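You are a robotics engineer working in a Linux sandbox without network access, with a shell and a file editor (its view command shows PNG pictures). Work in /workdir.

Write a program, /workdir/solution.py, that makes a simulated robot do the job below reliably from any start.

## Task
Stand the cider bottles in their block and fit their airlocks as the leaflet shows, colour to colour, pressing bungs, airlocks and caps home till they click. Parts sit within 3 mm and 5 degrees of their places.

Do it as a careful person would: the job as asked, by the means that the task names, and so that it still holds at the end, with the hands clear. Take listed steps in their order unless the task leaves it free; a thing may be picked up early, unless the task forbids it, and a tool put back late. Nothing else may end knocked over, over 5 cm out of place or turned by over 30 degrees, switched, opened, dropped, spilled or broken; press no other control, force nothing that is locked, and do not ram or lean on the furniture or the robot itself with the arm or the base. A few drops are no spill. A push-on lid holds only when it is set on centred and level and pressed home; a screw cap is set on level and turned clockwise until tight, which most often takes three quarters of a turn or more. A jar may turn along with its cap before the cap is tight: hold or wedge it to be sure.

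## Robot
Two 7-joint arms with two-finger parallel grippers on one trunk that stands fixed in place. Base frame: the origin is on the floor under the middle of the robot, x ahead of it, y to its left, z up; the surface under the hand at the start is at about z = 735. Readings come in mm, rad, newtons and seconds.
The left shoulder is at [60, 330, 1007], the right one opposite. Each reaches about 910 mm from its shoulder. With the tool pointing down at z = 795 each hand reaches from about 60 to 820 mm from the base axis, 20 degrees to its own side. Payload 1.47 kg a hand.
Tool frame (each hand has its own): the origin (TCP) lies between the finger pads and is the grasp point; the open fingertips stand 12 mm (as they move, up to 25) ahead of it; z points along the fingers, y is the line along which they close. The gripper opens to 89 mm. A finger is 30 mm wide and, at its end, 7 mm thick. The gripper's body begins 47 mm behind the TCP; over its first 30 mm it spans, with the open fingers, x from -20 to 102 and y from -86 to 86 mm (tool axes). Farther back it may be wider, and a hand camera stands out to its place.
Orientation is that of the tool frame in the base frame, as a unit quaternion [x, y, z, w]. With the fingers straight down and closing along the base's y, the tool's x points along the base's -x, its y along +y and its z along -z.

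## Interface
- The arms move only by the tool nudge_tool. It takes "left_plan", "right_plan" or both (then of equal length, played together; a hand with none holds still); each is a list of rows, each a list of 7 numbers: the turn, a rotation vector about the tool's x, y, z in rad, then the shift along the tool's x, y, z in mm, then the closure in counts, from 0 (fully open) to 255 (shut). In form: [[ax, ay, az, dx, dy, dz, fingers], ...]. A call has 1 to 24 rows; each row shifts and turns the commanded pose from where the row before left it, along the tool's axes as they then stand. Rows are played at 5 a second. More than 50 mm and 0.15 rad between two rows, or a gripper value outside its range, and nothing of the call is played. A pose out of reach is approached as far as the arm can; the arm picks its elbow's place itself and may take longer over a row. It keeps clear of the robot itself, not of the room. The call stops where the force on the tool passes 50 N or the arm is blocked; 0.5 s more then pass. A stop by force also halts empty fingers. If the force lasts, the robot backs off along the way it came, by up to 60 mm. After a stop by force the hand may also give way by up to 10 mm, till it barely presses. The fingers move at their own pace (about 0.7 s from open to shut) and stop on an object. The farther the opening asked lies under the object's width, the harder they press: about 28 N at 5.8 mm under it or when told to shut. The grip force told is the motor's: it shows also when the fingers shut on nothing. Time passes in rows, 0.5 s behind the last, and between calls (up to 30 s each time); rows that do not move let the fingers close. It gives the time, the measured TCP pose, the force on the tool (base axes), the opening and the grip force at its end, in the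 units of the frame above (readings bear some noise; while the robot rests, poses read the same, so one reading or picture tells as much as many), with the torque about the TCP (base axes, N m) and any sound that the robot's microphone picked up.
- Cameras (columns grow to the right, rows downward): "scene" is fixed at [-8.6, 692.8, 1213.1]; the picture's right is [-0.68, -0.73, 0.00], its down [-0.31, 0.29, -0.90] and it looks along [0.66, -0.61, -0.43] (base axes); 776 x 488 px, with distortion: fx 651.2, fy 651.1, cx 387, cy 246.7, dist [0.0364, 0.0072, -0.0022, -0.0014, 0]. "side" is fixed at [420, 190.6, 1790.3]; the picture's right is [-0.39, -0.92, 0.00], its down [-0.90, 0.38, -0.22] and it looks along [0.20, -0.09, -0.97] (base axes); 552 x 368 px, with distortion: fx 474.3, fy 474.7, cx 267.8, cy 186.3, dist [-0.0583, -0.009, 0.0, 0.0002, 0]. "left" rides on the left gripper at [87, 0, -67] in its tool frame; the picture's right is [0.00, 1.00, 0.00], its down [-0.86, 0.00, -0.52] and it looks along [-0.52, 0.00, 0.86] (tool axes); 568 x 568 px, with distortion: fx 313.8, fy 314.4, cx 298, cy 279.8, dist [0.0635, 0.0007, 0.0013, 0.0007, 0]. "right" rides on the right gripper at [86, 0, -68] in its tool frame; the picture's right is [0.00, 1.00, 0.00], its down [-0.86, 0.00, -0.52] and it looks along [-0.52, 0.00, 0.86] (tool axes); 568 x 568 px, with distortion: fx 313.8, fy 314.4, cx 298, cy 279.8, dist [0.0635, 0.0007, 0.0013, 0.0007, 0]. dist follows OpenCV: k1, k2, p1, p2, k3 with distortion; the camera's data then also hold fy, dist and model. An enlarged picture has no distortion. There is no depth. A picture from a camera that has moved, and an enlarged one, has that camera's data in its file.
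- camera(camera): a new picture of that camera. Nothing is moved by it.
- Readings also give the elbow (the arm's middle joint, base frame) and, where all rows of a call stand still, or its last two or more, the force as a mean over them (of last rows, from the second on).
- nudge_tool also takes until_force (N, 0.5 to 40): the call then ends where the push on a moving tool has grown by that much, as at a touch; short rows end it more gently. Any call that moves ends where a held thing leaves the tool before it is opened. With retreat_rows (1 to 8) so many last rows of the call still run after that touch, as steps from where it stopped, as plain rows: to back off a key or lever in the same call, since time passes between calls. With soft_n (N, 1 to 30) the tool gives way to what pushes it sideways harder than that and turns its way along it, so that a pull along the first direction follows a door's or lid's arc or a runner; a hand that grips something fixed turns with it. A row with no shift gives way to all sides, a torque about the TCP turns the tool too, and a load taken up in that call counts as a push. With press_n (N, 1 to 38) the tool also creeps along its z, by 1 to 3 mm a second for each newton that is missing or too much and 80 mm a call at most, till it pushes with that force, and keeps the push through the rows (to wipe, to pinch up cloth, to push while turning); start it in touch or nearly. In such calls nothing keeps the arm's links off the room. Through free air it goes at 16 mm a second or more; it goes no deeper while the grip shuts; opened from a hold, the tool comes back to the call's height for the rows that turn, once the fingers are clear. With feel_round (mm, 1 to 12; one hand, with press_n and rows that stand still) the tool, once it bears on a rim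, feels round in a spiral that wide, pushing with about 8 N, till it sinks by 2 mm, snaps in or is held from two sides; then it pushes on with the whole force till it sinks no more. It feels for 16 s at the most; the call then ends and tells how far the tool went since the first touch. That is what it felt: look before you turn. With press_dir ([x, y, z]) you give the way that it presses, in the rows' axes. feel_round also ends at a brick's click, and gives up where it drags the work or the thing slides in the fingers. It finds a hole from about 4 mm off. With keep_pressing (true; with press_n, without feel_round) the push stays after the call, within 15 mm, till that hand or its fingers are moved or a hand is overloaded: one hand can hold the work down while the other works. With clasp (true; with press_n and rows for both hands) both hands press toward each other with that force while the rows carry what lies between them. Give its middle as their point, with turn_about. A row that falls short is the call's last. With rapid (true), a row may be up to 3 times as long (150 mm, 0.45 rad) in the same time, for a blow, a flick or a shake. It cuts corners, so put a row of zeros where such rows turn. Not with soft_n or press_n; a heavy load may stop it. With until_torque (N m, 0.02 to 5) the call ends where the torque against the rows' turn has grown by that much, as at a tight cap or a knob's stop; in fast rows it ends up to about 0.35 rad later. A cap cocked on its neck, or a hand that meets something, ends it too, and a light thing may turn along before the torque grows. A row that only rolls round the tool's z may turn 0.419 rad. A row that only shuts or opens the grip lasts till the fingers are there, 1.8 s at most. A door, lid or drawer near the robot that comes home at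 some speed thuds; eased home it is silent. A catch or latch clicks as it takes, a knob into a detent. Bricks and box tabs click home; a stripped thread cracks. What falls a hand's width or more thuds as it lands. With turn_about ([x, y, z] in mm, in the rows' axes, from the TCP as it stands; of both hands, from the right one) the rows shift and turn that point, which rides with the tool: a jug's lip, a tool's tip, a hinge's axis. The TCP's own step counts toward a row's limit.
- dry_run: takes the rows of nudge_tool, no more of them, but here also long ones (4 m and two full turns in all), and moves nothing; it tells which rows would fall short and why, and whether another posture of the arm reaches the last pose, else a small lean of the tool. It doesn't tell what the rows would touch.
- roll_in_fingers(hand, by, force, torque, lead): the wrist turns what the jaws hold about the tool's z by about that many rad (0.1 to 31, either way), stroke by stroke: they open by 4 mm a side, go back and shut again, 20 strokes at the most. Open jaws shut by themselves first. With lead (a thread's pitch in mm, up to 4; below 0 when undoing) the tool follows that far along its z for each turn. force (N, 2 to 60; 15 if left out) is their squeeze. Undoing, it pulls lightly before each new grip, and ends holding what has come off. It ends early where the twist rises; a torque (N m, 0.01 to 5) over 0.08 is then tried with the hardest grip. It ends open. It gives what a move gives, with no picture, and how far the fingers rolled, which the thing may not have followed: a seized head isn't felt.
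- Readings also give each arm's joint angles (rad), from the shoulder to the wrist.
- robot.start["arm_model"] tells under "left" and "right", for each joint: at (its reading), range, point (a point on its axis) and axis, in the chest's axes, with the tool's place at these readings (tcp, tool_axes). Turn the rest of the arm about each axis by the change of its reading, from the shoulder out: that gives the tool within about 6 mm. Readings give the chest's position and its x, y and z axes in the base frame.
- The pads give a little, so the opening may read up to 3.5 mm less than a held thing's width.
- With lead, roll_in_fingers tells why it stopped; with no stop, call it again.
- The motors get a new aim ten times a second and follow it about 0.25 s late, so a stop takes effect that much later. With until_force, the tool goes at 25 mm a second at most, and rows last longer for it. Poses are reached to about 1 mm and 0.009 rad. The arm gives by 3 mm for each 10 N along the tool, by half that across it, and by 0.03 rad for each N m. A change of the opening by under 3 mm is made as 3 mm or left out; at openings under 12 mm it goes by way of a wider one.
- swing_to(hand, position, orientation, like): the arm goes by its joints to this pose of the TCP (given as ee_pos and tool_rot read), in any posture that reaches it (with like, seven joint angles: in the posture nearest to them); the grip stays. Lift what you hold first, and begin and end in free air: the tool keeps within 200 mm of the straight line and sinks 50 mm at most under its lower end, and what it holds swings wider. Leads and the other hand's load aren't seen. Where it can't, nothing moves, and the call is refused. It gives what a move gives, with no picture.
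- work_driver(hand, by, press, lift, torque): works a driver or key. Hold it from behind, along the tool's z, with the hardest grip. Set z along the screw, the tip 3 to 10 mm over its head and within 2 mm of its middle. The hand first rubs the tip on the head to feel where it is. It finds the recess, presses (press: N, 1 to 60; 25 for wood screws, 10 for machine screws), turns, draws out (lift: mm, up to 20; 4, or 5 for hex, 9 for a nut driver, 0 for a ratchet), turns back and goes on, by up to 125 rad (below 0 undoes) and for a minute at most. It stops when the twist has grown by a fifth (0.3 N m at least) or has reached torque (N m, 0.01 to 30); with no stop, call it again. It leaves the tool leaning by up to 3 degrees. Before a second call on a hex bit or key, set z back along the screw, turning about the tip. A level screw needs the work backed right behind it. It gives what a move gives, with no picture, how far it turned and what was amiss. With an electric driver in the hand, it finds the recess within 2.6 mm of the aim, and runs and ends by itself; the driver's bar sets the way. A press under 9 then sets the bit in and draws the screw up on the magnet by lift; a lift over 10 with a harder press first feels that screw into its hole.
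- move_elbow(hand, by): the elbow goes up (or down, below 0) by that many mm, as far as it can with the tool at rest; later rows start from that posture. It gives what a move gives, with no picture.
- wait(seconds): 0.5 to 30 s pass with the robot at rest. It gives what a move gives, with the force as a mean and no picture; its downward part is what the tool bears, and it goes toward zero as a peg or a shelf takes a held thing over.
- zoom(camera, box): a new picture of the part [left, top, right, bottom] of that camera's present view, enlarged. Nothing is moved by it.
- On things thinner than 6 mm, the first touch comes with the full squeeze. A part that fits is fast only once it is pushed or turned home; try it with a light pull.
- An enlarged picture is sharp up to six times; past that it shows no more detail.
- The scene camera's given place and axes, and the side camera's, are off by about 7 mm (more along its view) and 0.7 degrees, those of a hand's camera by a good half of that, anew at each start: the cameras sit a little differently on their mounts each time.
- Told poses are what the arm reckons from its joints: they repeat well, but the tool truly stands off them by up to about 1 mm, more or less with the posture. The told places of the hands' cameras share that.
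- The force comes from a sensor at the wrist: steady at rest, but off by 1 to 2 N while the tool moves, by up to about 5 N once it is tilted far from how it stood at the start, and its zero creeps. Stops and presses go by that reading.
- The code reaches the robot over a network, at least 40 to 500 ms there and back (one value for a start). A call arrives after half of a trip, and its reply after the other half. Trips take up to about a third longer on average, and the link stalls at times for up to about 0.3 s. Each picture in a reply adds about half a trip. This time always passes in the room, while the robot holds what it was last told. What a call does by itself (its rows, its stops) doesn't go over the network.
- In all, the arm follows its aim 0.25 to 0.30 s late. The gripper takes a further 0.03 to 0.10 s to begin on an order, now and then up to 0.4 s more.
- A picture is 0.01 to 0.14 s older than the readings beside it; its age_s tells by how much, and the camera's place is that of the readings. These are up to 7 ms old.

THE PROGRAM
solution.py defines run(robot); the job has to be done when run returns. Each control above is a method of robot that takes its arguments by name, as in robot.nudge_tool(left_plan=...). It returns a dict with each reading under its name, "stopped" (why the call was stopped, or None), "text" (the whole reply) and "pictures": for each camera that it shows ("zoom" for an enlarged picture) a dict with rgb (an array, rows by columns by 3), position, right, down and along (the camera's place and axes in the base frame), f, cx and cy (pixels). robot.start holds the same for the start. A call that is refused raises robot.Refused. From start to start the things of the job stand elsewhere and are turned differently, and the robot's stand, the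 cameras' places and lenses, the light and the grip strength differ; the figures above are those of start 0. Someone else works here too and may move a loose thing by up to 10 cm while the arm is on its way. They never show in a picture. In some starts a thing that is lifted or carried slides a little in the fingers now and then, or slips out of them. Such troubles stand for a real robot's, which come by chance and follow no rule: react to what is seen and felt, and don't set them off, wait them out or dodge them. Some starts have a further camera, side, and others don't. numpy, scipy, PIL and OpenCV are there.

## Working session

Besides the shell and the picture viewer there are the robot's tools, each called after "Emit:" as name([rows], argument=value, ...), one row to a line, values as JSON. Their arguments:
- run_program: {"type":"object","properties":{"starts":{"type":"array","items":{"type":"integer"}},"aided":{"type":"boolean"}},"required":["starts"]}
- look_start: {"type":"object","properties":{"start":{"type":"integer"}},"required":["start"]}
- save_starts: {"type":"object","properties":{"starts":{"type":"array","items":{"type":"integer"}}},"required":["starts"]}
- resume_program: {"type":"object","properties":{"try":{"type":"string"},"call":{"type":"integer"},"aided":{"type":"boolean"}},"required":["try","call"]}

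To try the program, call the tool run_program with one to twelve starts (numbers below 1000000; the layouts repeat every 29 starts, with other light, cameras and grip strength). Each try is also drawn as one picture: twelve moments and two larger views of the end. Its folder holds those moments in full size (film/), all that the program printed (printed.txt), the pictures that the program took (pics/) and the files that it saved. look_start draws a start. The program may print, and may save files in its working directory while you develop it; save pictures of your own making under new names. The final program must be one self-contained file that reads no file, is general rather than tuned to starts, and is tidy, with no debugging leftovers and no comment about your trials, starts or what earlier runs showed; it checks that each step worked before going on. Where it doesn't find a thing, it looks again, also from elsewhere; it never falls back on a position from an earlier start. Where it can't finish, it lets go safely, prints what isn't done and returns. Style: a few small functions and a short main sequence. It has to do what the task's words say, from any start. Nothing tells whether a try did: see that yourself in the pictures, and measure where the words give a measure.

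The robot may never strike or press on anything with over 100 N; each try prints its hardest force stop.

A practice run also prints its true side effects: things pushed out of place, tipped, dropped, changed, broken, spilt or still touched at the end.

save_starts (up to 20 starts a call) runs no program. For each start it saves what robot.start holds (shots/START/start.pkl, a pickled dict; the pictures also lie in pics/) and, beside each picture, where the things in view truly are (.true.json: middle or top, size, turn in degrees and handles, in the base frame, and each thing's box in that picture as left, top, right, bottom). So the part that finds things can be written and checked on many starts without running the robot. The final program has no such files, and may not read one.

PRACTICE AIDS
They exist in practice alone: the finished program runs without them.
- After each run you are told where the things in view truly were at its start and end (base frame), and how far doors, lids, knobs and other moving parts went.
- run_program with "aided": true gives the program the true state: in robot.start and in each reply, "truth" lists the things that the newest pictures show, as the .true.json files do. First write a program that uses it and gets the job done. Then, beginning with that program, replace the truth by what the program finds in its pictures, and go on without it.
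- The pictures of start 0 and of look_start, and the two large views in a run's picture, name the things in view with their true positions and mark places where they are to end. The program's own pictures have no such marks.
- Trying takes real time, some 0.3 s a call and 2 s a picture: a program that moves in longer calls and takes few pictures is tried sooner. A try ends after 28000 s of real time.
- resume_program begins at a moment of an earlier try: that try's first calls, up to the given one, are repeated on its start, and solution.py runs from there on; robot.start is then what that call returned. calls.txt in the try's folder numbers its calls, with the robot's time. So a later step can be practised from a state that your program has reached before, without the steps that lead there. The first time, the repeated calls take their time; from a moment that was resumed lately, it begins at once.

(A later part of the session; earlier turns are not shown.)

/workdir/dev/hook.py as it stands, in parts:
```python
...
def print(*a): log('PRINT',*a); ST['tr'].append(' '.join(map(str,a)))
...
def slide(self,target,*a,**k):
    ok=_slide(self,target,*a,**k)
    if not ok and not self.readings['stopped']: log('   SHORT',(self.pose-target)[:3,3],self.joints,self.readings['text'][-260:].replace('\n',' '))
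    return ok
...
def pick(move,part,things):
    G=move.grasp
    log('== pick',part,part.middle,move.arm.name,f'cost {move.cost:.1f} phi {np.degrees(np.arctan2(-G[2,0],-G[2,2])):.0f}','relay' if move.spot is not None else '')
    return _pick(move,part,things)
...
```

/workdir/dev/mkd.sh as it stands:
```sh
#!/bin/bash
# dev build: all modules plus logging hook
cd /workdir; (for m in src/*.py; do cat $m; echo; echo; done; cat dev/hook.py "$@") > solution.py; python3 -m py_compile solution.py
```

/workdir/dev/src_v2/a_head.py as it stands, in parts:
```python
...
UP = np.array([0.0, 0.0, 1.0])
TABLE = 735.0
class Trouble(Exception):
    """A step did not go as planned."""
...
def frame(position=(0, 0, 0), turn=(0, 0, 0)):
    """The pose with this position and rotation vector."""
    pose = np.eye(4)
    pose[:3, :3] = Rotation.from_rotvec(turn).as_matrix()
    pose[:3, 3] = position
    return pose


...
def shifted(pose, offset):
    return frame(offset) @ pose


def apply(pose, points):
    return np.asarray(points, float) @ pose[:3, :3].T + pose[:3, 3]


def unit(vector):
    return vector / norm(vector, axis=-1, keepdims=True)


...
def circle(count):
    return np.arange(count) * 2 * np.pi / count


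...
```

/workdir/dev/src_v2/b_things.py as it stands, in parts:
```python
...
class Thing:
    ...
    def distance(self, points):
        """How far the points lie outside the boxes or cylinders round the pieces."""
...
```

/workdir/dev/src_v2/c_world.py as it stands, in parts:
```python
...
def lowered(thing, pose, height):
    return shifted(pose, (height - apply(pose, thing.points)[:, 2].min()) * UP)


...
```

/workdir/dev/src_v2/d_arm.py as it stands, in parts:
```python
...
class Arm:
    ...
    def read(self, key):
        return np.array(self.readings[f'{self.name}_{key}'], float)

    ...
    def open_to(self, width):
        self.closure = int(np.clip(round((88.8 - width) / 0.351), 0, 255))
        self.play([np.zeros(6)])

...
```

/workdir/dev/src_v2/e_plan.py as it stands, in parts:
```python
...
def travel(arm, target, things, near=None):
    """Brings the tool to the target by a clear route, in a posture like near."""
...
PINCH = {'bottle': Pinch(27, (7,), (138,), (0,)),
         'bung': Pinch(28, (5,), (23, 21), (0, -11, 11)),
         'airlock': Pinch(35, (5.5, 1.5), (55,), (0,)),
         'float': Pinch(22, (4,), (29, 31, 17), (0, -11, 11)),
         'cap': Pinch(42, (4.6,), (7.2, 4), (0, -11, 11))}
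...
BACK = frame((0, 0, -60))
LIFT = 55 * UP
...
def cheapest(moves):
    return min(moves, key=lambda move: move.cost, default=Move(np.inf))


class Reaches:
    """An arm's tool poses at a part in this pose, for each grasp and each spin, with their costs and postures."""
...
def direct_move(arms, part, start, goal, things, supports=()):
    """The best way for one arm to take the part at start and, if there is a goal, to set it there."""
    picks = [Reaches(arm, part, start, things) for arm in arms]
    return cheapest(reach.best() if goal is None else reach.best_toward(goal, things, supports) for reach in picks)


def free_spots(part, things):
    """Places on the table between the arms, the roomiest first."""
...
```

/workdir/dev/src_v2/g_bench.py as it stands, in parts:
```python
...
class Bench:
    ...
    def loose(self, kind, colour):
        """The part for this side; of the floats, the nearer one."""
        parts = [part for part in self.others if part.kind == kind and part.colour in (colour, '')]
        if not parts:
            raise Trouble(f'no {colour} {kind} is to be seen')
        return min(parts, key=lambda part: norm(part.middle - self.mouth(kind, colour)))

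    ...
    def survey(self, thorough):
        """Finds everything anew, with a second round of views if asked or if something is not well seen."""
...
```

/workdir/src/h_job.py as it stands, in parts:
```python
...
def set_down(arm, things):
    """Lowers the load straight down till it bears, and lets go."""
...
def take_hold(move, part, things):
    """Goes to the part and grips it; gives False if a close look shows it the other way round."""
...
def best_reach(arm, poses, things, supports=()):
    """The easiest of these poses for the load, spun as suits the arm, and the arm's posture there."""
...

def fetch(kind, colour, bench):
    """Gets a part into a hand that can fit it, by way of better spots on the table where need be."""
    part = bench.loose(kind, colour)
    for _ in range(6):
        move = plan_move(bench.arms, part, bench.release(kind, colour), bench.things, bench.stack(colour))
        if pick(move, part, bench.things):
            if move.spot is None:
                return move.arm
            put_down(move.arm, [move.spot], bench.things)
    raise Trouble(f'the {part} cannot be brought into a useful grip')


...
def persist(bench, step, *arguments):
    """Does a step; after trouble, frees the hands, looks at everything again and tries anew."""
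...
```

View /workdir/m.png

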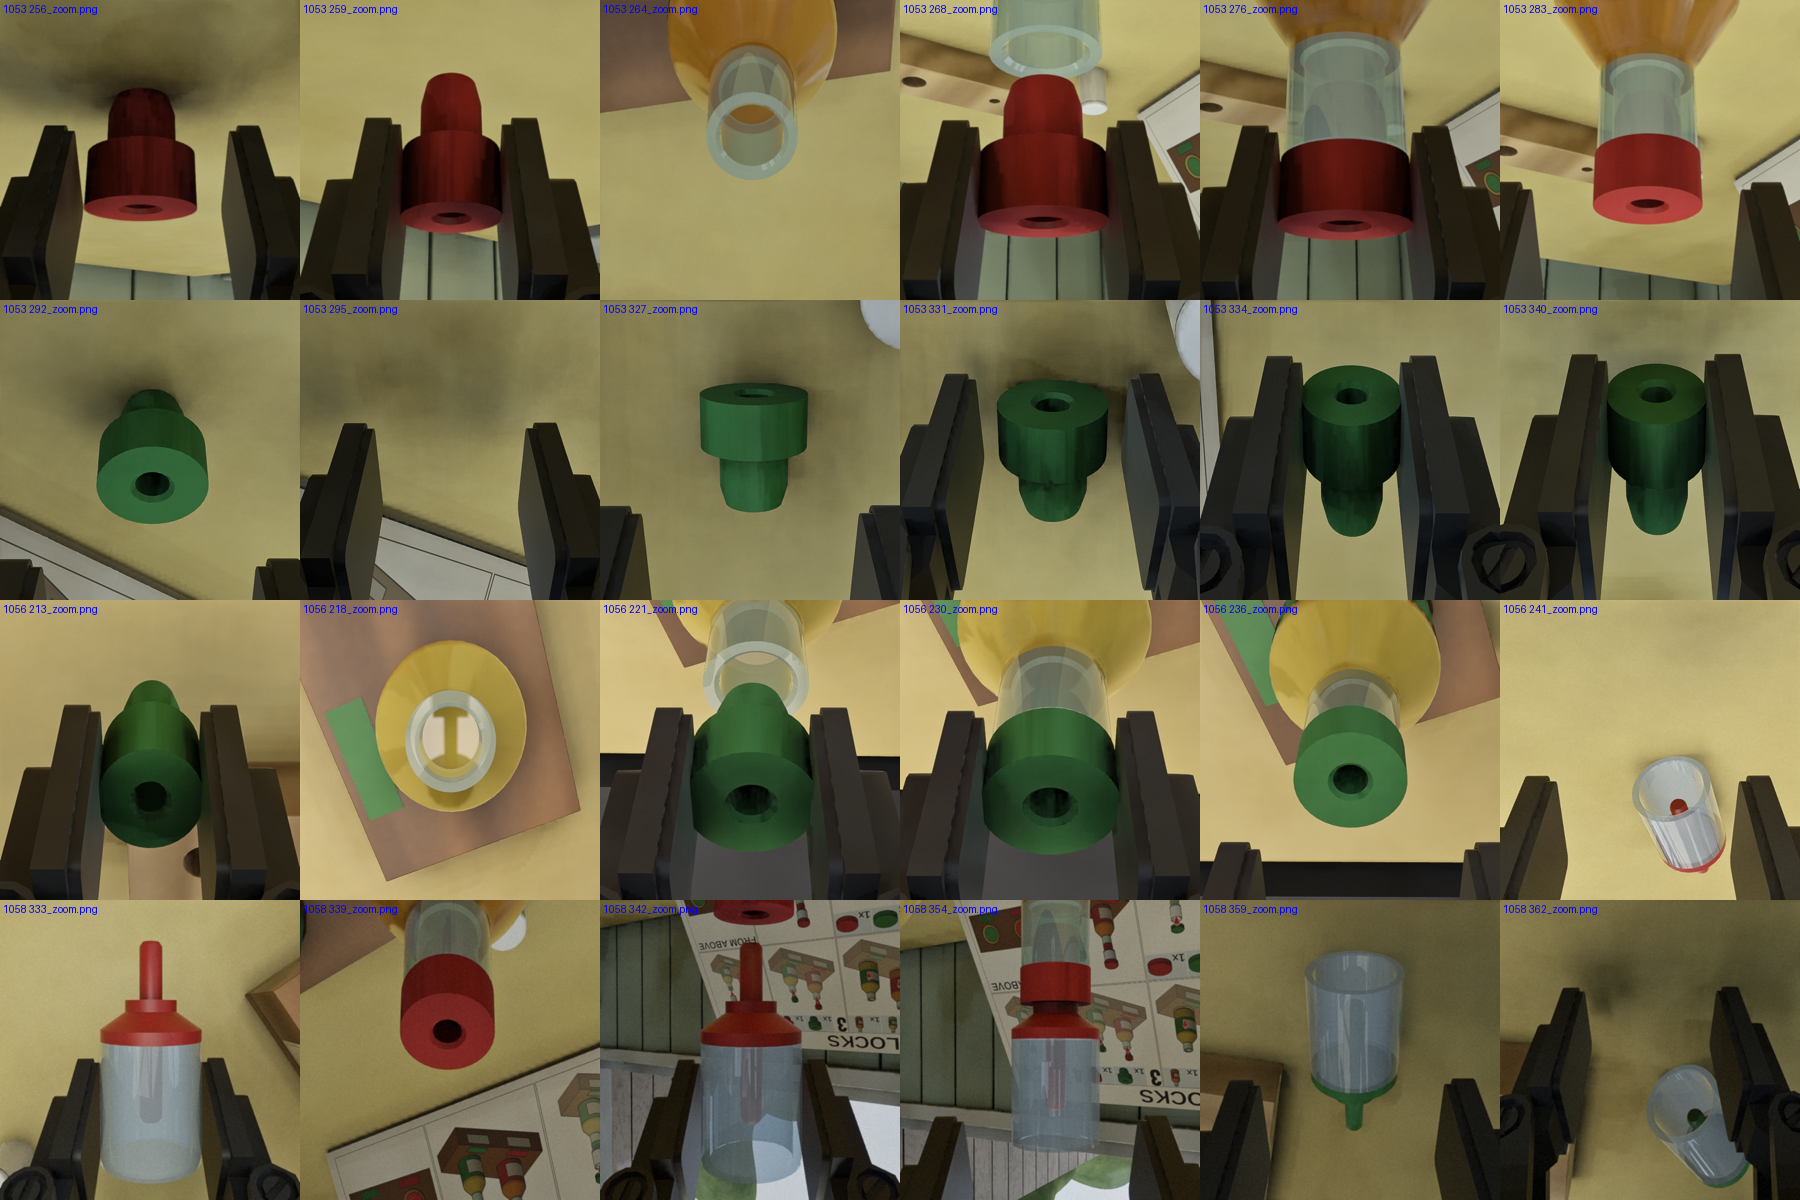

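```bash
cd /workdir; cat dev/hook.py; cat > dev/xt.py <<'P'
_fit_both=fit_both
_state={}
def fit_both(kind,bench):
    if kind!='bottle': return
    bench.survey(False)
    part=bench.loose('bottle','red')
    move=direct_move(bench.arms,part,part.pose,None,bench.things)
    pick(move,part,bench.things); arm=move.arm
    spot=next(free_spots(part,bench.things))
    best=None
    poses=[]
    for ang in circle(8):
        pose=lowered(part, frame(spot,(0,0,ang))@frame(turn=(0,np.radians(60),0))@frame(-60*UP),TABLE)
        poses.append(pose)
    pose,joints=best_reach(arm,poses,bench.things)
    travel(arm, shifted(pose @ arm.grasp, LIFT), bench.things, joints)
    arm.slide(shifted(pose @ arm.grasp, -4*UP),step=3,until_force=4)
    arm.open_to(80); arm.load=None
    arm.slide(shifted(arm.aim,120*UP))
    arm.robot.wait(seconds=3)
    part.pose=lowered(part, frame(spot)@frame(turn=(0,np.pi/2,0))@frame(-60*UP),TABLE)
    bench.survey(False)
    print('laid',[(str(t),np.round(t.middle),np.round(t.pose[:3,2],2)) for t in bench.others if t.kind=='bottle'])
    _fit_both(kind,bench)
def face_front(colour,bench): bench.faced.append(bench.fitted['bottle',colour])
def finish(bench): pass
P
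bash dev/mkd.sh dev/xt.py
```

```text
import time,pickle,traceback,builtins
np.set_printoptions(precision=1,suppress=True,linewidth=220)
LOG=open('log.txt','w'); ST={'n':0,'calls':0,'truth':[],'tr':[]}
def log(*a): LOG.write(f"[{ST['calls']}] "+' '.join(map(str,a))+'\n'); LOG.flush()
def print(*a): log('PRINT',*a); ST['tr'].append(' '.join(map(str,a)))
def overlay(v,items):
    im=np.clip(v.rgb,0,255).astype(np.uint8); im[v.labels==HIDDEN,2]//=2
    for shape,pose in items:
        o=Outline(v,shape,pose,1.0)
        good=(o.strengths*(np.abs(o.offsets)<.4+.6*o.grain)).max(1) if len(o.points) else []
        for p,g in zip(o.pixels,good): cv2.circle(im,tuple(np.round(p*16).astype(int)),18,(0,255,255) if g>.4 else (255,0,255),-1,cv2.LINE_AA,4)
    return im
def tname(t): return {'bottle block':'block','airlock cap':'cap','airlock holder':'holder'}.get(t['name'],'bottle' if 'cider' in t['name'] else t['name'])
def vs_truth(th):
    c=[t for t in ST['truth'] if tname(t)==th.kind]
    if not c: return ''
    t=min(c,key=lambda t:norm(th.middle-t['centre']))
    return f"err{th.middle-t['centre']} tilt{np.degrees(np.arccos(np.clip(th.pose[2,2],-1,1))):.0f}/{t['tilt']:.0f}"
_call=Arm.call
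def call(self,control,**k):
    ST['calls']+=1
    r=_call(self,control,**k)
    if r.get('truth'): ST['truth']=r['truth']
    if r.get('pictures'): ST['pic']=list(r['pictures'].values())[0]
    if r.get('heard') or r.get('stopped') or 'press_n' in k: log('   ',self.name[0],{a:b for a,b in k.items() if a in('press_n','until_force','feel_round')},'F',self.read('force'),'w',self.width,'z',self.pose[2,3],r.get('heard') or '',(r.get('stopped') or '')[:90])
    return r
Arm.call=call
_slide=Arm.slide
def slide(self,target,*a,**k):
    ok=_slide(self,target,*a,**k)
    if not ok and not self.readings['stopped']: log('   SHORT',(self.pose-target)[:3,3],self.joints,self.readings['text'][-260:].replace('\n',' '))
    return ok
Arm.slide=slide
_refine=refine
def refine(thing,views,spread,reaches=(8,3,1.5),pivot=None,shape=None,**k):
    pose,share=_refine(thing,views,spread,reaches,pivot,shape,**k)
    if ST.get('tag'): ST['fits'].append((share,pose,thing.at(thing.pose),views[0],spread,reaches,pivot,shape))
    return pose,share
def note(tag,arm):
    if not ST['fits']: return
    _,_,thing,v,spread,reaches,pivot,shape=ST['fits'][0]
    share,pose=(max(ST['fits'],key=first) if tag=='loc' else min(ST['fits'],key=lambda f:norm(f[1]-arm.load_pose)) if tag=='grip' else ST['fits'][-1])[:2]
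    new=thing.at(pose); d=new.middle-thing.middle; r=np.degrees(turn_of(pose@inv(thing.pose)))
    if pivot is not None: d,r=d@pivot[:3,:3],r@pivot[:3,:3]
    n=f"{ST['calls']:03d}_{tag}_{thing.kind}"
    if tag=='bore': log('   bore',thing,f'sh{share:.2f}'); return
    log('  ',tag,thing,'d',d,'r',r,f"sh{share:.2f} n{len(ST['fits'])} w{arm.width}",vs_truth(new))
    cv2.imwrite(n+'.jpg',overlay(v,[(shape or thing.shape,pose)])[...,::-1])
    pickle.dump(dict(png=cv2.imencode('.png',ST['pic']['rgb'])[1],pic={a:b for a,b in ST['pic'].items() if a!='rgb'},pose=v.pose,hidden=np.packbits(v.labels==HIDDEN),thing=(thing.kind,thing.colour,thing.pose),spread=spread,reaches=reaches,pivot=pivot,shape=shape,result=pose,truth=ST['truth'],tint=arm.camera.tint,width=arm.width,tool=arm.pose),open(n+'.pkl','wb'))
def tagged(f,tag):
    def g(arm,*a,**k):
        ST['tag'],ST['fits']=tag,[]
        try: return f(arm,*a,**k)
        finally: ST['tag']=None; note(tag,arm)
    return g
_locate=locate; locate=tagged(locate,'loc'); check_grip=tagged(check_grip,'grip'); is_turned_over=tagged(is_turned_over,'bore')
_pick=pick
def pick(move,part,things):
    G=move.grasp
    log('== pick',part,part.middle,move.arm.name,f'cost {move.cost:.1f} phi {np.degrees(np.arctan2(-G[2,0],-G[2,2])):.0f}','relay' if move.spot is not None else '')
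    return _pick(move,part,things)
_insert=insert
def insert(arm,colour,bench):
    ok=_insert(arm,colour,bench); log('   inserted',ok,arm.load,'rel seat',(arm.load_pose-bench.seat(arm.load.kind,colour))[:3,3],'w',arm.width,f"t {time.time()-ST['w0']:.0f}"); return ok
_let_go=let_go
def let_go(arm,*a):
    log('   let_go',arm.load,'at',arm.load_pose[:3,3],f'tilt {np.degrees(np.arccos(np.clip(arm.load_pose[2,2],-1,1))):.1f}'); _let_go(arm,*a)
_tamp=tamp
def tamp(arms,part,things): log('== tamp',part); return _tamp(arms,part,things)
_read=Bench.read
def read(self,views):
    ST['n']+=1; raw=[v.copy() for v in views]; ok=_read(self,views)
    log('survey',len(views),bool(ok),'; '.join(f'{t} {t.middle.round()}' for t in self.things if t.kind!='clutter'))
    for a in self.arms: log('   cal',a.camera.correction[:3,3],np.degrees(turn_of(a.camera.correction))*10,'mount',a.camera.mount[:3,3])
    ims=[overlay(v,[(t.shape,t.pose) for t in self.things if t.kind not in('leaflet','clutter')]) for v in raw[-8:]]; ims+=[ims[0]*0]*(8-len(ims))
    cv2.imwrite(f"{ST['calls']:03d}_survey.jpg",np.vstack([np.hstack(ims[:4]),np.hstack(ims[4:])])[...,::-1])
    pickle.dump([dict(v.__dict__,rgb=cv2.imencode('.png',v.rgb.round().astype(np.uint8))[1],labels=cv2.imencode('.png',v.labels)[1]) for v in raw],open(f"{ST['calls']:03d}_survey.pkl",'wb'))
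    return ok
Bench.read=read
MODEL={'left': {'at': [1.44531, -0.72396, -0.81524, 2.13209, -0.50213, 1.55718, -2.35969], 'range': [[-3.05433, 3.05433], [-2.02458, 2.05949], [-3.05433, 3.05433], [-0.05236, 3.15905], [-3.05433, 3.05433], [-1.65806, 3.10669], [-3.05433, 3.05433]], 'point': [[60.0, 330.0, 0.0], [60.0, 330.0, 0.0], [35.7, 522.6, 219.5], [77.0, 500.6, 243.3], [347.2, 285.3, 306.4], [347.2, 285.3, 306.4], [401.0, 231.7, 209.3]], 'axis': [[0.0, 0.0, -1.0], [0.9921, 0.1252, 0.0], [0.0829, -0.6572, -0.7492], [0.612, 0.6268, -0.4822], [-0.71, 0.7041, 0.0142], [0.7042, 0.71, -0.001], [0.0011, 0.0003, 1.0]], 'slides': [False, False, False, False, False, False, False], 'tcp': [400.8, 231.7, 59.5], 'tool_axes': [[-1.0, -0.0006, 0.0011], [-0.0006, 1.0, -0.0003], [-0.0011, -0.0003, -1.0]]}, 'right': {'at': [0.79447, -0.24435, -0.12147, 2.03296, -0.03037, 1.35036, -2.45882], 'range': [[-3.05433, 3.05433], [-2.02458, 2.05949], [-3.05433, 3.05433], [-0.05236, 3.15905], [-3.05433, 3.05433], [-1.65806, 3.10669], [-3.05433, 3.05433]], 'point': [[60.0, -330.0, 0.0], [60.0, -330.0, 0.0], [10.3, -380.6, 284.3], [50.3, -349.0, 296.9], [324.1, -129.1, 298.0], [324.1, -129.1, 298.0], [383.2, -81.1, 201.0]], 'axis': [[0.0, 0.0, 1.0], [-0.7135, 0.7007, 0.0], [-0.1695, -0.1726, 0.9703], [-0.6259, 0.7794, 0.0293], [0.757, 0.6161, -0.2177], [-0.6313, 0.7756, -0.0003], [0.001, 0.0004, -1.0]], 'slides': [False, False, False, False, False, False, False], 'tcp': [383.3, -81.0, 51.2], 'tool_axes': [[-1.0, -0.0004, -0.001], [-0.0004, 1.0, 0.0004], [0.001, 0.0004, -1.0]]}}
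_run=run
def run(robot):
    if 'left' not in robot.start.get('pictures',{}):
        robot.start.setdefault('arm_model',MODEL); robot.start['pictures']={h:robot.camera(camera=h)['pictures'][h] for h in('left','right')}
    t0=time.process_time(); w0=ST['w0']=time.time()
    try: _run(robot)
    except Exception: log(traceback.format_exc()); builtins.print('CRASH',traceback.format_exc()[-300:])
    log('cpu',round(time.process_time()-t0),'wall',round(time.time()-w0))
    builtins.print('calls',ST['calls'],'|'.join(ST['tr'])[:400])
_is_stuck=is_stuck
def is_stuck(arm,f):
    r=_is_stuck(arm,f); log('   stuck?',r,f,arm.read('force')); return r
_line_up=line_up
def line_up(arm,*a):
    _line_up(arm,*a); log('   lined',arm.load,'F',arm.read('force'))
def true_err(colour):
    T={t['name']:t for t in ST['truth']}; b=T.get({'red':'apple','green':'pear'}[colour]+' cider bottle'); k=T.get('bottle block')
    return (k['yaw']-b['yaw']+180)%360-180 if b and k else None
_label_error=label_error
def label_error(bottle,bench):
    e=_label_error(bottle,bench); log('== label',bottle,f'{np.degrees(e):.1f} true',true_err(bottle.colour)); ST.setdefault('lab',[]).append(f'{bottle.colour[0]}{np.degrees(e):.1f}/{true_err(bottle.colour)}'); return e
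_plan_turn=plan_turn
def plan_turn(*a):
    m,st=_plan_turn(*a); G=m.grasp; log('== twist',m.arm.name,f'cost {m.cost:.1f} phi {np.degrees(np.arctan2(-G[2,0],-G[2,2])):.0f} by {np.degrees(st[-1]):.1f}'); return m,st
def true_off(colour):
    T={t['name']:t for t in ST['truth']}; b=T.get({'red':'apple','green':'pear'}[colour]+' cider bottle'); k=T.get('bottle block')
    return np.array(b['centre'])-apply(frame((*k['centre'][:2],TABLE),np.radians(k['yaw'])*UP),HOLES[colour]+87*UP) if b and k else None
_centre=centre
def centre(arm,colour,bench):
    a=arm.aim; _centre(arm,colour,bench); log('== centre',colour,'shift',(arm.aim-a)[:3,3],'true off',true_off(colour),'F',arm.read('force'))
_face=face_front
def face_front(colour,bench):
    _face(colour,bench); o=true_off(colour); log('== faced',colour,o); ST['lab'].append(f'off{norm(o[:2]):.1f}' if o is not None else '')
```

Emit:
run_program(starts=[1,2,3], aided=true)

```text
start 1: the program ran to its end; ended at 138 s after 65 calls; force stops 0; side effects: none; picture: runs/046_start1/film.png
truly, at the start (base frame, mm): bottle block middle [714.0, 157.0, 758.0], turned -94.0 degrees; apple cider bottle middle [595.0, 261.0, 810.0], turned -131.0 degrees; float middle [466.0, 231.0, 752.0], turned -108.0 degrees; pear cider bottle middle [821.0, -21.0, 810.0], turned -79.0 degrees; float middle [484.0, 147.0, 752.0], turned 8.0 degrees; bung middle [533.0, 377.0, 750.0], turned 53.0 degrees; airlock middle [624.0, 579.0, 753.0], turned 8.0 degrees; airlock cap middle [821.0, 485.0, 741.0], turned 0.0 degrees; bung middle [593.0, 70.0, 750.0], turned 22.0 degrees; airlock middle [581.0, 136.0, 753.0], turned -27.0 degrees; airlock cap middle [503.0, -54.0, 741.0], turned 16.0 degrees; airlock holder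 middle [694.0, 440.0, 748.0], turned -90.0 degrees; airlock holder middle [694.0, -160.0, 748.0], turned -90.0 degrees
truly, at the end (base frame, mm): bottle block middle [714.0, 157.0, 758.0], turned -94.0 degrees; apple cider bottle middle [594.0, 263.0, 810.0], turned -139.0 degrees; float middle [466.0, 231.0, 752.0], turned -108.0 degrees; pear cider bottle middle [821.0, -21.0, 810.0], turned -79.0 degrees; float middle [484.0, 147.0, 752.0], turned 8.0 degrees; bung middle [533.0, 377.0, 750.0], turned 53.0 degrees; airlock middle [624.0, 579.0, 753.0], turned 8.0 degrees; airlock cap middle [821.0, 485.0, 741.0], turned 0.0 degrees; bung middle [593.0, 70.0, 750.0], turned 22.0 degrees; airlock middle [581.0, 136.0, 753.0], turned -27.0 degrees; airlock cap middle [503.0, -54.0, 741.0], turned 16.0 degrees; airlock holder middle [694.0, 440.0, 748.0], turned -90.0 degrees; leaflet middle [994.0, 198.0, 868.0], turned -89.0 degrees
calls 65

start 2: the program ran to its end; ended at 620 s after 282 calls; force stops 0; side effects: none; picture: runs/046_start2/film.png
truly, at the start (base frame, mm): bottle block middle [675.0, 71.0, 758.0], turned 12.0 degrees; apple cider bottle middle [646.0, 233.0, 810.0], turned 62.0 degrees; float middle [496.0, 231.0, 752.0], turned -71.0 degrees; pear cider bottle middle [516.0, -133.0, 810.0], turned 3.0 degrees; float middle [740.0, -187.0, 752.0], turned 35.0 degrees; bung middle [411.0, 108.0, 750.0], turned 1.0 degrees; airlock middle [434.0, 302.0, 753.0], turned -106.0 degrees; airlock cap middle [660.0, 495.0, 741.0], turned -118.0 degrees; bung middle [512.0, -224.0, 750.0], turned -126.0 degrees; airlock middle [510.0, 95.0, 753.0], turned 86.0 degrees; airlock cap middle [847.0, -301.0, 741.0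], turned 64.0 degrees; airlock holder middle [644.0, -210.0, 748.0], turned -90.0 degrees; airlock holder middle [644.0, 390.0, 748.0], turned -90.0 degrees
truly, at the end (base frame, mm): bottle block middle [676.0, 71.0, 758.0], turned 11.0 degrees; apple cider bottle middle [619.0, 67.0, 822.0], turned 135.0 degrees; float middle [496.0, 231.0, 752.0], turned -71.0 degrees; pear cider bottle middle [731.0, 88.0, 822.0], turned 31.0 degrees; float middle [740.0, -187.0, 752.0], turned 35.0 degrees; bung middle [393.0, 133.0, 749.0], turned 33.0 degrees; airlock middle [434.0, 302.0, 753.0], turned -106.0 degrees; airlock cap middle [660.0, 495.0, 741.0], turned -118.0 degrees; bung middle [512.0, -224.0, 750.0], turned -126.0 degrees; airlock middle [539.0, 72.0, 753.0], turned 9.0 degrees; airlock cap middle [847.0, -301.0, 741.0], turned 64.0 degrees; leaflet middle [941.0, 79.0, 868.0], turned -82.0 degrees; airlock holder middle [644.0, 390.0, 748.0], turned -90.0 degrees; airlock holder middle [644.0, -210.0, 748.0], turned -90.0 degrees
calls 281 laid [('red bottle', array([444., 114., 764.]), array([0.7, 0.7, 0. ])), ('green bottle', array([ 516., -132.,  810.]), array([0., 0., 1.]))]|Trouble: the red bottle cannot be made out in the hand.|Trouble: the red bottle cannot be made out in the hand.|Trouble: the red bottle is not properly in the hand.

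start 3: the program ran to its end; ended at 237 s after 127 calls; force stops 0; side effects: none; picture: runs/046_start3/film.png
truly, at the start (base frame, mm): bottle block middle [688.0, -126.0, 758.0], turned -2.0 degrees; apple cider bottle middle [646.0, 170.0, 810.0], turned -28.0 degrees; float middle [541.0, -78.0, 752.0], turned -86.0 degrees; pear cider bottle middle [661.0, 54.0, 810.0], turned 139.0 degrees; float middle [529.0, 109.0, 752.0], turned 50.0 degrees; bung middle [622.0, 302.0, 747.0], turned 109.0 degrees; airlock middle [554.0, 23.0, 753.0], turned 80.0 degrees; airlock cap middle [447.0, 41.0, 741.0], turned -126.0 degrees; bung middle [619.0, -230.0, 750.0], turned 178.0 degrees; airlock middle [493.0, -182.0, 753.0], turned 73.0 degrees; airlock cap middle [670.0, -404.0, 741.0], turned -64.0 degrees; airlock holder middle [644.0, -310.0, 748.0], turned -90.0 degrees; airlock holder middle [558.0, 277.0, 748.0], turned -114.0 degrees
truly, at the end (base frame, mm): bottle block middle [688.0, -126.0, 758.0], turned -2.0 degrees; apple cider bottle middle [633.0, -117.0, 822.0], turned -113.0 degrees; float middle [541.0, -78.0, 752.0], turned -86.0 degrees; pear cider bottle middle [744.0, -122.0, 822.0], turned 123.0 degrees; float middle [529.0, 109.0, 752.0], turned 50.0 degrees; bung middle [622.0, 302.0, 747.0], turned 109.0 degrees; airlock middle [554.0, 23.0, 753.0], turned 80.0 degrees; airlock cap middle [447.0, 41.0, 741.0], turned -126.0 degrees; bung middle [619.0, -230.0, 750.0], turned 178.0 degrees; airlock middle [493.0, -182.0, 753.0], turned 73.0 degrees; airlock cap middle [670.0, -404.0, 741.0], turned -64.0 degrees; leaflet middle [948.0, -76.0, 868.0], turned -89.0 degrees; airlock holder middle [644.0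, -310.0, 748.0], turned -90.0 degrees
calls 126 laid [('red bottle', array([441., -52., 810.]), array([0., 0., 1.])), ('green bottle', array([662.,  56., 810.]), array([0., 0., 1.]))]
```

```bash
cd /workdir; for s in 1 2 3; do echo == $s; grep -v "cal \|survey" runs/046_start$s/log.txt | cut -c1-200 | head -90; done
```

```text
== 1
[51] == pick red bottle [595.6 261.4 810.1] left cost 0.2 phi -0 
[56]    loc red bottle d [-0.8 -2.1 -1.1] r [ 0.  0. -0.] sh0.50 n1 w36.9 err[-0.1 -1.7 -1. ] tilt0/0
[59]    loc red bottle d [0.1 0.2 0.3] r [ 0.  0. -0.] sh0.47 n1 w36.9 err[-0.1 -1.4 -0.7] tilt0/0
[61]     l {} F [-0.8  0.  -0.1] w 0.0 z 944.6  stopped in row 4 (left hand): the held thing left the tool; the commanded pose is now the 
[61]    let_go red bottle at [595.  259.5 789.5] tilt 0.1
[65] cpu 62 wall 205
== 2
[32] == pick red bottle [646.4 233.1 810.1] left cost 0.2 phi -0 
[39]    loc red bottle d [1.  0.1 0.4] r [0. 0. 0.] sh0.60 n1 w36.7 err[1.3 0.2 0.5] tilt0/0
[42]    loc red bottle d [ 0.1 -0.2 -0. ] r [0. 0. 0.] sh0.57 n1 w36.7 err[1.5 0.  0.5] tilt0/0
[45]    grip red bottle d [-0.1  1.1  0.5] r [ 0.2 -0.2 -0. ] sh0.58 n5 w26.8 err[ 1.8 -0.2  0.4] tilt0/0
[52]     l {'until_force': 4} F [-2.2  1.   0.1] w 26.5 z 876.2  stopped in row 7 (left hand): the force on the tool changed by as much as was asked; the c
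[76] PRINT laid [('red bottle', array([444., 114., 764.]), array([0.7, 0.7, 0. ])), ('green bottle', array([ 516., -132.,  810.]), array([0., 0., 1.]))]
[76] == pick red bottle [444.5 113.5 764.3] left cost 2.2 phi 45 
[82]    loc red bottle d [ 0.2  0.  -1.7] r [-0.  -0.   0.1] sh0.37 n9 w36.7 err[ 0.7  1.6 -1.4] tilt90/90
[85]    loc red bottle d [0.7 0.6 0.7] r [0.  0.  0.2] sh0.40 n9 w36.7 err[ 1.4  2.1 -0.6] tilt90/90
[88]    grip red bottle d [-1.4  0.2  1.7] r [-0.1 -1.8  0.1] sh0.09 n5 w26.5 err[ 0.  -4.8 23.4] tilt88/63
[89]     l {'until_force': 4} F [-1.4  1.   0.5] w 26.5 z 828.6  stopped in row 3 (left hand): the force on the tool changed by as much as was asked; the c
[89]    let_go red bottle at [393.3  61.1 817.6] tilt 90.1
[93] PRINT Trouble: the red bottle cannot be made out in the hand.
[115] == pick red bottle [468.2 106.1 764.3] left cost 2.3 phi -75 
[121]    loc red bottle d [ 0.1 -1.5 -0.3] r [-0.   0.  -0.5] sh0.48 n1 w36.7 err[ 1.3 -0.3 -0. ] tilt90/90
[124]    loc red bottle d [0.4 0.2 0.4] r [-0.  0. -0.] sh0.55 n1 w36.7 err[ 1.8 -0.2  0.4] tilt90/90
[127]    grip red bottle d [ 1.8  0.1 -1. ] r [ 0.  -0.9  0. ] sh0.13 n5 w28.8 err[-0.4 -0.  24.3] tilt91/61
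[128]     l {'until_force': 4} F [-0.7 -0.6 -1.2] w 28.4 z 835.1  stopped in row 3 (left hand): the force on the tool changed by as much as was asked; the c
[128]    let_go red bottle at [418.3  50.4 818.2] tilt 89.9
[132] PRINT Trouble: the red bottle cannot be made out in the hand.
[172] == pick red bottle [481.3 118.5 764.3] left cost 2.1 phi 45 
[177]    loc red bottle d [ 0.4 -0.3 -1.1] r [ 0.   0.  -0.3] sh0.46 n1 w36.7 err[ 0.6  1.2 -0.8] tilt90/90
[180]    loc red bottle d [ 0.1 -0.3  0.4] r [-0. -0.  0.] sh0.45 n1 w36.7 err[ 0.7  0.9 -0.5] tilt90/90
[182]     l {} F [-1.4  0.6  2.7] w 0.0 z 830.5  stopped in row 4 (left hand): the held thing left the tool; the commanded pose is now the 
[182]    let_go red bottle at [430.   64.  817.6] tilt 89.8
[186] PRINT Trouble: the red bottle is not properly in the hand.
[227] == pick red bottle [477.  125.6 764.3] left cost 2.7 phi -45 
[232]    loc red bottle d [ 1.6 -1.1 -0.1] r [ 0.   0.  -0.8] sh0.55 n1 w36.7 err[2.6 0.5 0.2] tilt90/90
[235]    loc red bottle d [-0.2 -1.  -0.2] r [0.  0.  0.5] sh0.65 n1 w36.7 err[ 2.4 -0.5 -0. ] tilt90/90
[238]    grip red bottle d [4.5 0.7 2.5] r [0.2 3.5 0.2] sh0.32 n5 w26.5 err[ 1.4 -5.6 21.5] tilt86/64
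[242]    loc block d [ 1.6 -1.  -0.5] r [0.  0.  0.2] sh0.61 n1 w26.5 err[ 2.   0.7 -0.3] tilt0/0
[247]    grip red bottle d [3.7 1.3 8.7] r [-0.9  8.7 -0.7] sh0.56 n5 w26.5 err[ 1.6 -0.1  0.7] tilt9/9
[248]    lined red bottle F [ 0.4  0.6 -5.9]
[249]     l {'until_force': 4} F [ 0.2  1.  -4.6] w 26.5 z 905.1  stopped in row 17 (left hand): the force on the tool changed by as much as was asked; the 
[249]    inserted False red bottle rel seat [0.2 0.4 1.6] w 26.5 t 803
[249]    let_go red bottle at [622.2  66.7 748.2] tilt 0.2
[254]    loc red bottle d [-1.7  0.9  1.2] r [0. 0. 0.] sh0.67 n1 w37.6 err[1.2 0.2 0.8] tilt0/0
[254] == pick green bottle [ 516.1 -132.1  810.1] left cost 0.5 phi -15 
[260]    loc green bottle d [ 0.5 -0.6  0.6] r [0. 0. 0.] sh0.49 n1 w37.6 err[0.6 0.3 0.7] tilt0/0
[263]    loc green bottle d [ 0.1  0.1 -0.1] r [0. 0. 0.] sh0.47 n1 w37.6 err[0.7 0.4 0.6] tilt0/0
[266]    grip green bottle d [ 0.3  0.3 -0.3] r [-0.6  0.  -0.2] sh0.47 n5 w26.8 err[0.  0.6 0.6] tilt0/0
[271]    loc block d [-1.4  0.1  0.7] r [ 0.  0. -0.] sh0.70 n1 w26.8 err[0.5 0.7 0.4] tilt0/0
[274]    grip green bottle d [ 0.7 -0.   0.7] r [0.3 0.4 0.1] sh0.52 n5 w26.8 err[-0.3  0.6  0.1] tilt0/0
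[275]    lined green bottle F [ 0.1 -0.4 -5.7]
[276]     l {'until_force': 4} F [ 0.7 -0.5 -2.5] w 26.8 z 902.9  stopped in row 17 (left hand): the force on the tool changed by as much as was asked; the 
[276]    inserted False green bottle rel seat [ 0.6 -0.8  0.3] w 26.8 t 862
[276]    let_go green bottle at [730.8  87.7 747.5] tilt 0.2
[281]    loc green bottle d [ 0.9 -0.1  0.6] r [0. 0. 0.] sh0.56 n1 w37.6 err[0.2 0.4 1. ] tilt0/0
[281] cpu 256 wall 869
== 3
[33] == pick red bottle [645.7 172.2 810.1] left cost 0.2 phi -0 
[40]    loc red bottle d [ 1.  -2.5  0.9] r [0. 0. 0.] sh0.56 n1 w36.9 err[ 0.8 -0.3  1. ] tilt0/0
[43]    loc red bottle d [ 0.1 -0.1 -0.1] r [0. 0. 0.] sh0.56 n1 w36.9 err[ 0.8 -0.4  0.8] tilt0/0
[46]    grip red bottle d [0.4 0.7 0.1] r [-0.2 -0.3 -0. ] sh0.55 n5 w26.7 err[ 1.3 -0.9  1.3] tilt0/0
[53]     l {'until_force': 4} F [-1.5  0.3 -3.9] w 26.4 z 881.2  stopped in row 5 (left hand): the force on the tool changed by as much as was asked; the c
[77] PRINT laid [('red bottle', array([441., -52., 810.]), array([0., 0., 1.])), ('green bottle', array([662.,  56., 810.]), array([0., 0., 1.]))]
[77] == pick red bottle [440.9 -51.8 810.1] right cost 0.4 phi -0 
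[81]    loc red bottle d [-0.1 -1.3 -1. ] r [ 0.  0. -0.] sh0.54 n1 w36.9 err[-1.2 -0.1 -0.9] tilt0/0
[84]    loc red bottle d [ 0.2  0.  -0. ] r [ 0.  0. -0.] sh0.51 n1 w36.9 err[-1.  -0.1 -0.9] tilt0/0
[87]    grip red bottle d [ 0.2 -0.  -0.8] r [ 0.3 -0.3  0. ] sh0.52 n5 w27.3 err[-0.5 -0.8 -0.6] tilt0/0
[93]    loc block d [-0.4  0.2 -0.1] r [0. 0. 0.] sh0.68 n1 w27.3 err[-0.3  2.2  0.1] tilt0/0
[96]    grip red bottle d [-0.5 -1.1 -0.2] r [ 0.2 -0.2 -0. ] sh0.50 n5 w27.3 err[-0.4  1.9  0.1] tilt0/0
[97]    lined red bottle F [ 0.3  0.1 -4.3]
[98]     r {'until_force': 4} F [-0.1  0.1 -2.2] w 27.3 z 901.7  stopped in row 17 (right hand): the force on the tool changed by as much as was asked; the
[98]    inserted False red bottle rel seat [ 0.5 -0.  -0.2] w 27.3 t 274
[98]    let_go red bottle at [ 632.5 -115.6  746.8] tilt 0.3
[103]    loc red bottle d [ 0.6 -0.  -0.4] r [0. 0. 0.] sh0.44 n1 w36.9 err[-0.3  1.4 -0.4] tilt0/0
[103] == pick green bottle [661.6  55.8 810.1] right cost 0.5 phi -15 
[108]    loc green bottle d [-0.3  0.5  0.6] r [ 0. -0.  0.] sh0.51 n1 w36.9 err[0.4 2.2 0.7] tilt0/0
[111]    loc green bottle d [ 0.  -0.3 -0.5] r [ 0. -0.  0.] sh0.44 n1 w36.9 err[0.4 2.  0.2] tilt0/0
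[114]    grip green bottle d [ 0.9 -0.6 -0.7] r [0.1 0.2 0. ] sh0.49 n5 w26.7 err[0.7 2.1 0.9] tilt0/1
[116]    loc block d [0.  0.8 0.2] r [ 0.   0.  -0.1] sh0.68 n1 w26.7 err[-0.3  3.   0.3] tilt0/0
[119]    grip green bottle d [-0.1 -0.   0.3] r [-0.  -0.1 -0. ] sh0.55 n5 w26.7 err[0.6 1.5 1. ] tilt0/0
[120]    lined green bottle F [ 0.   0.  -4.7]
[121]     r {'until_force': 4} F [ 1.   0.1 -1.5] w 26.7 z 902.8  stopped in row 17 (right hand): the force on the tool changed by as much as was asked; the
[121]    inserted False green bottle rel seat [-0.2 -0.9  0.5] w 26.7 t 320
[121]    let_go green bottle at [ 743.7 -120.6  747.6] tilt 0.2
[126]    loc green bottle d [ 0.7 -0.7  0.9] r [0. 0. 0.] sh0.50 n1 w37.5 err[0.6 1.5 1.1] tilt0/0
[126] cpu 65 wall 327
```

View /workdir/runs/046_start2/film.png

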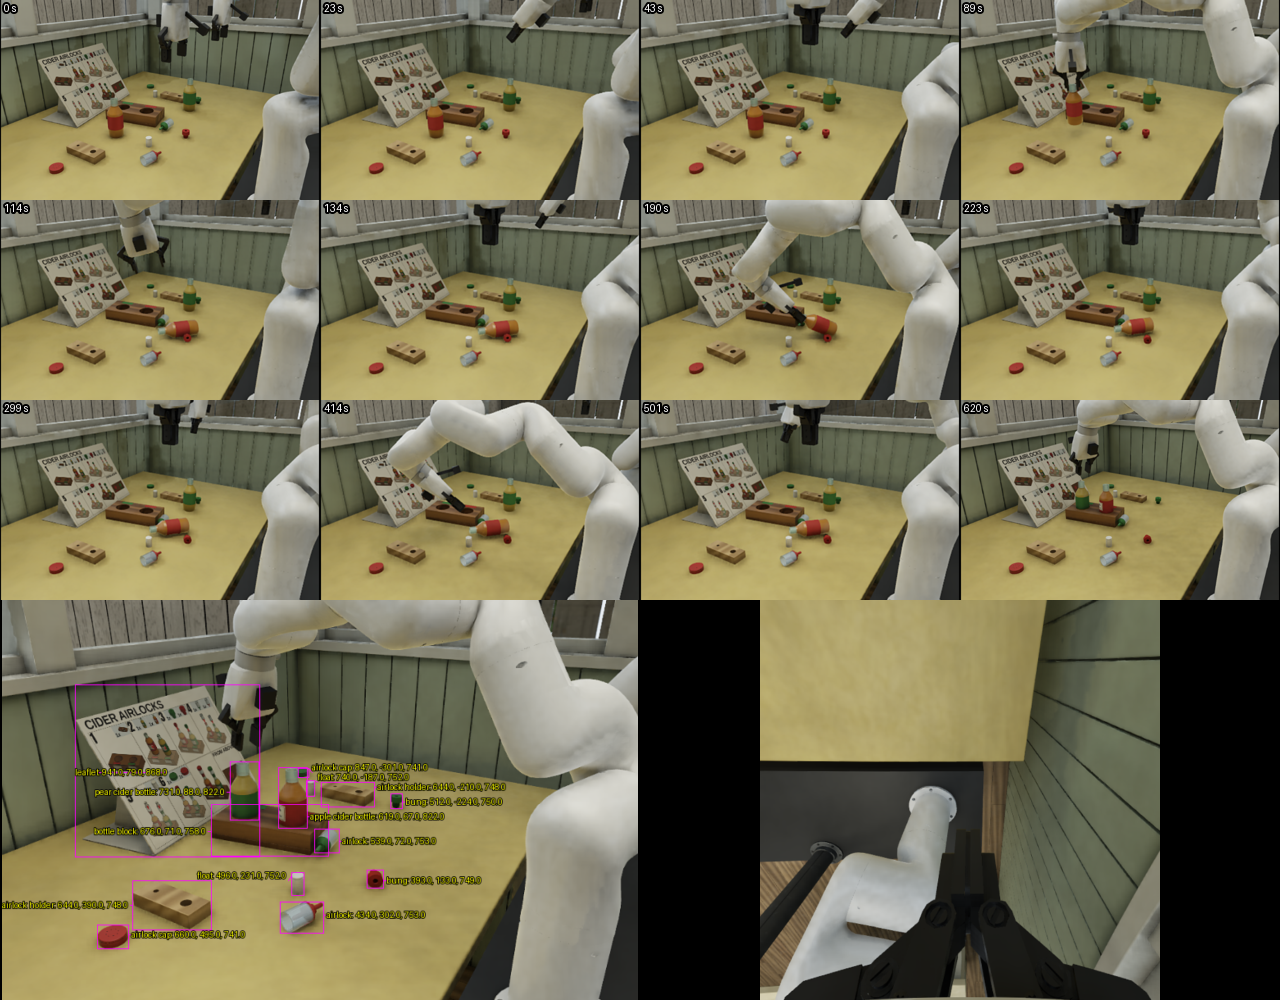

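```bash
cd /workdir; cp -r src dev/src_v4; python3 - <<'P'
import glob
f=[m for m in glob.glob('src/*.py') if 'def fetch(' in open(m).read()][0]
s=open(f).read()
old='''def fetch(kind, colour, bench):
    """Gets a part into a hand that can fit it, by way of better spots on the table where need be."""
    part = bench.loose(kind, colour)
'''
new='''def stand_up(arms, bottle, things):
    """Raises a lying bottle by its neck, so that it swivels upright between the fingers, and sets it down."""
    reaches = [Reaches(arm, bottle, bottle.pose, things) for arm in arms]
    move = cheapest(reach.best(10 * np.abs(reach.tools[..., 2, 1])) for reach in reaches)
    if move.cost == np.inf:
        raise Trouble(f'no hand can get at the neck of the {bottle}')
    arm, neck = move.arm, PINCH['bottle'].heights[0] * UP
    take_hold(move, bottle, things)
    arm.slide(shifted(arm.aim, neck), step=8)
    arm.grasp = frame(neck - apply(arm.load_pose, neck)) @ arm.pose
    set_down(arm, things)


def fetch(kind, colour, bench):
    """Gets a part into a hand that can fit it, by way of better spots on the table where need be."""
    part = bench.loose(kind, colour)
    if kind == 'bottle' and part.pose[2, 2] < 0.7:
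        stand_up(bench.arms, part, bench.things)
'''
assert old in s
open(f,'w').write(s.replace(old,new)); print(f)
P
cat > dev/xt.py <<'P'
_fit_both=fit_both
def fit_both(kind,bench):
    if kind!='bottle': return
    bench.survey(False)
    part=bench.loose('bottle','red')
    for _ in range(3):
        try:
            move=direct_move(bench.arms,part,part.pose,None,bench.things)
            pick(move,part,bench.things); break
        except Trouble: pass
    arm=move.arm
    spot=next(free_spots(part,bench.things))
    pose,joints=best_reach(arm,[frame(spot)],bench.things)
    travel(arm, shifted(pose @ arm.grasp, LIFT), bench.things, joints)
    arm.slide(shifted(pose @ arm.grasp, -4*UP),step=3,until_force=4)
    # lay it over toward the roomiest side along the closing line or across it
    y=unit(arm.pose[:3,1]*(1,1,0))
    dirs=[y,-y]
    d=max(dirs,key=lambda d:min(t.distance(spot+20*UP+np.outer([60,100,140],d)).min() for t in bench.things if t is not part))
    foot=spot+29*d; ax=np.cross(UP,d); a0=arm.aim
    for ang in (0.3,0.6,0.8):
        arm.slide(frame(foot,ang*ax)@frame(-foot)@a0)
    arm.open_to(88); arm.load=None
    arm.slide(arm.aim@BACK); arm.slide(shifted(arm.aim,100*UP))
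    arm.robot.wait(seconds=3)
    part.pose=lowered(part, frame(foot,np.pi/2*ax),TABLE)
    bench.survey(False)
    print('laid',[(str(t),np.round(t.middle),np.round(t.pose[2,2],2)) for t in bench.others if t.kind=='bottle' and t.colour=='red'])
    persist(bench,fit,'bottle','red')
def face_front(colour,bench): pass
def finish(bench): pass
P
bash dev/mkd.sh dev/xt.py
```

```text
src/h_job.py
```

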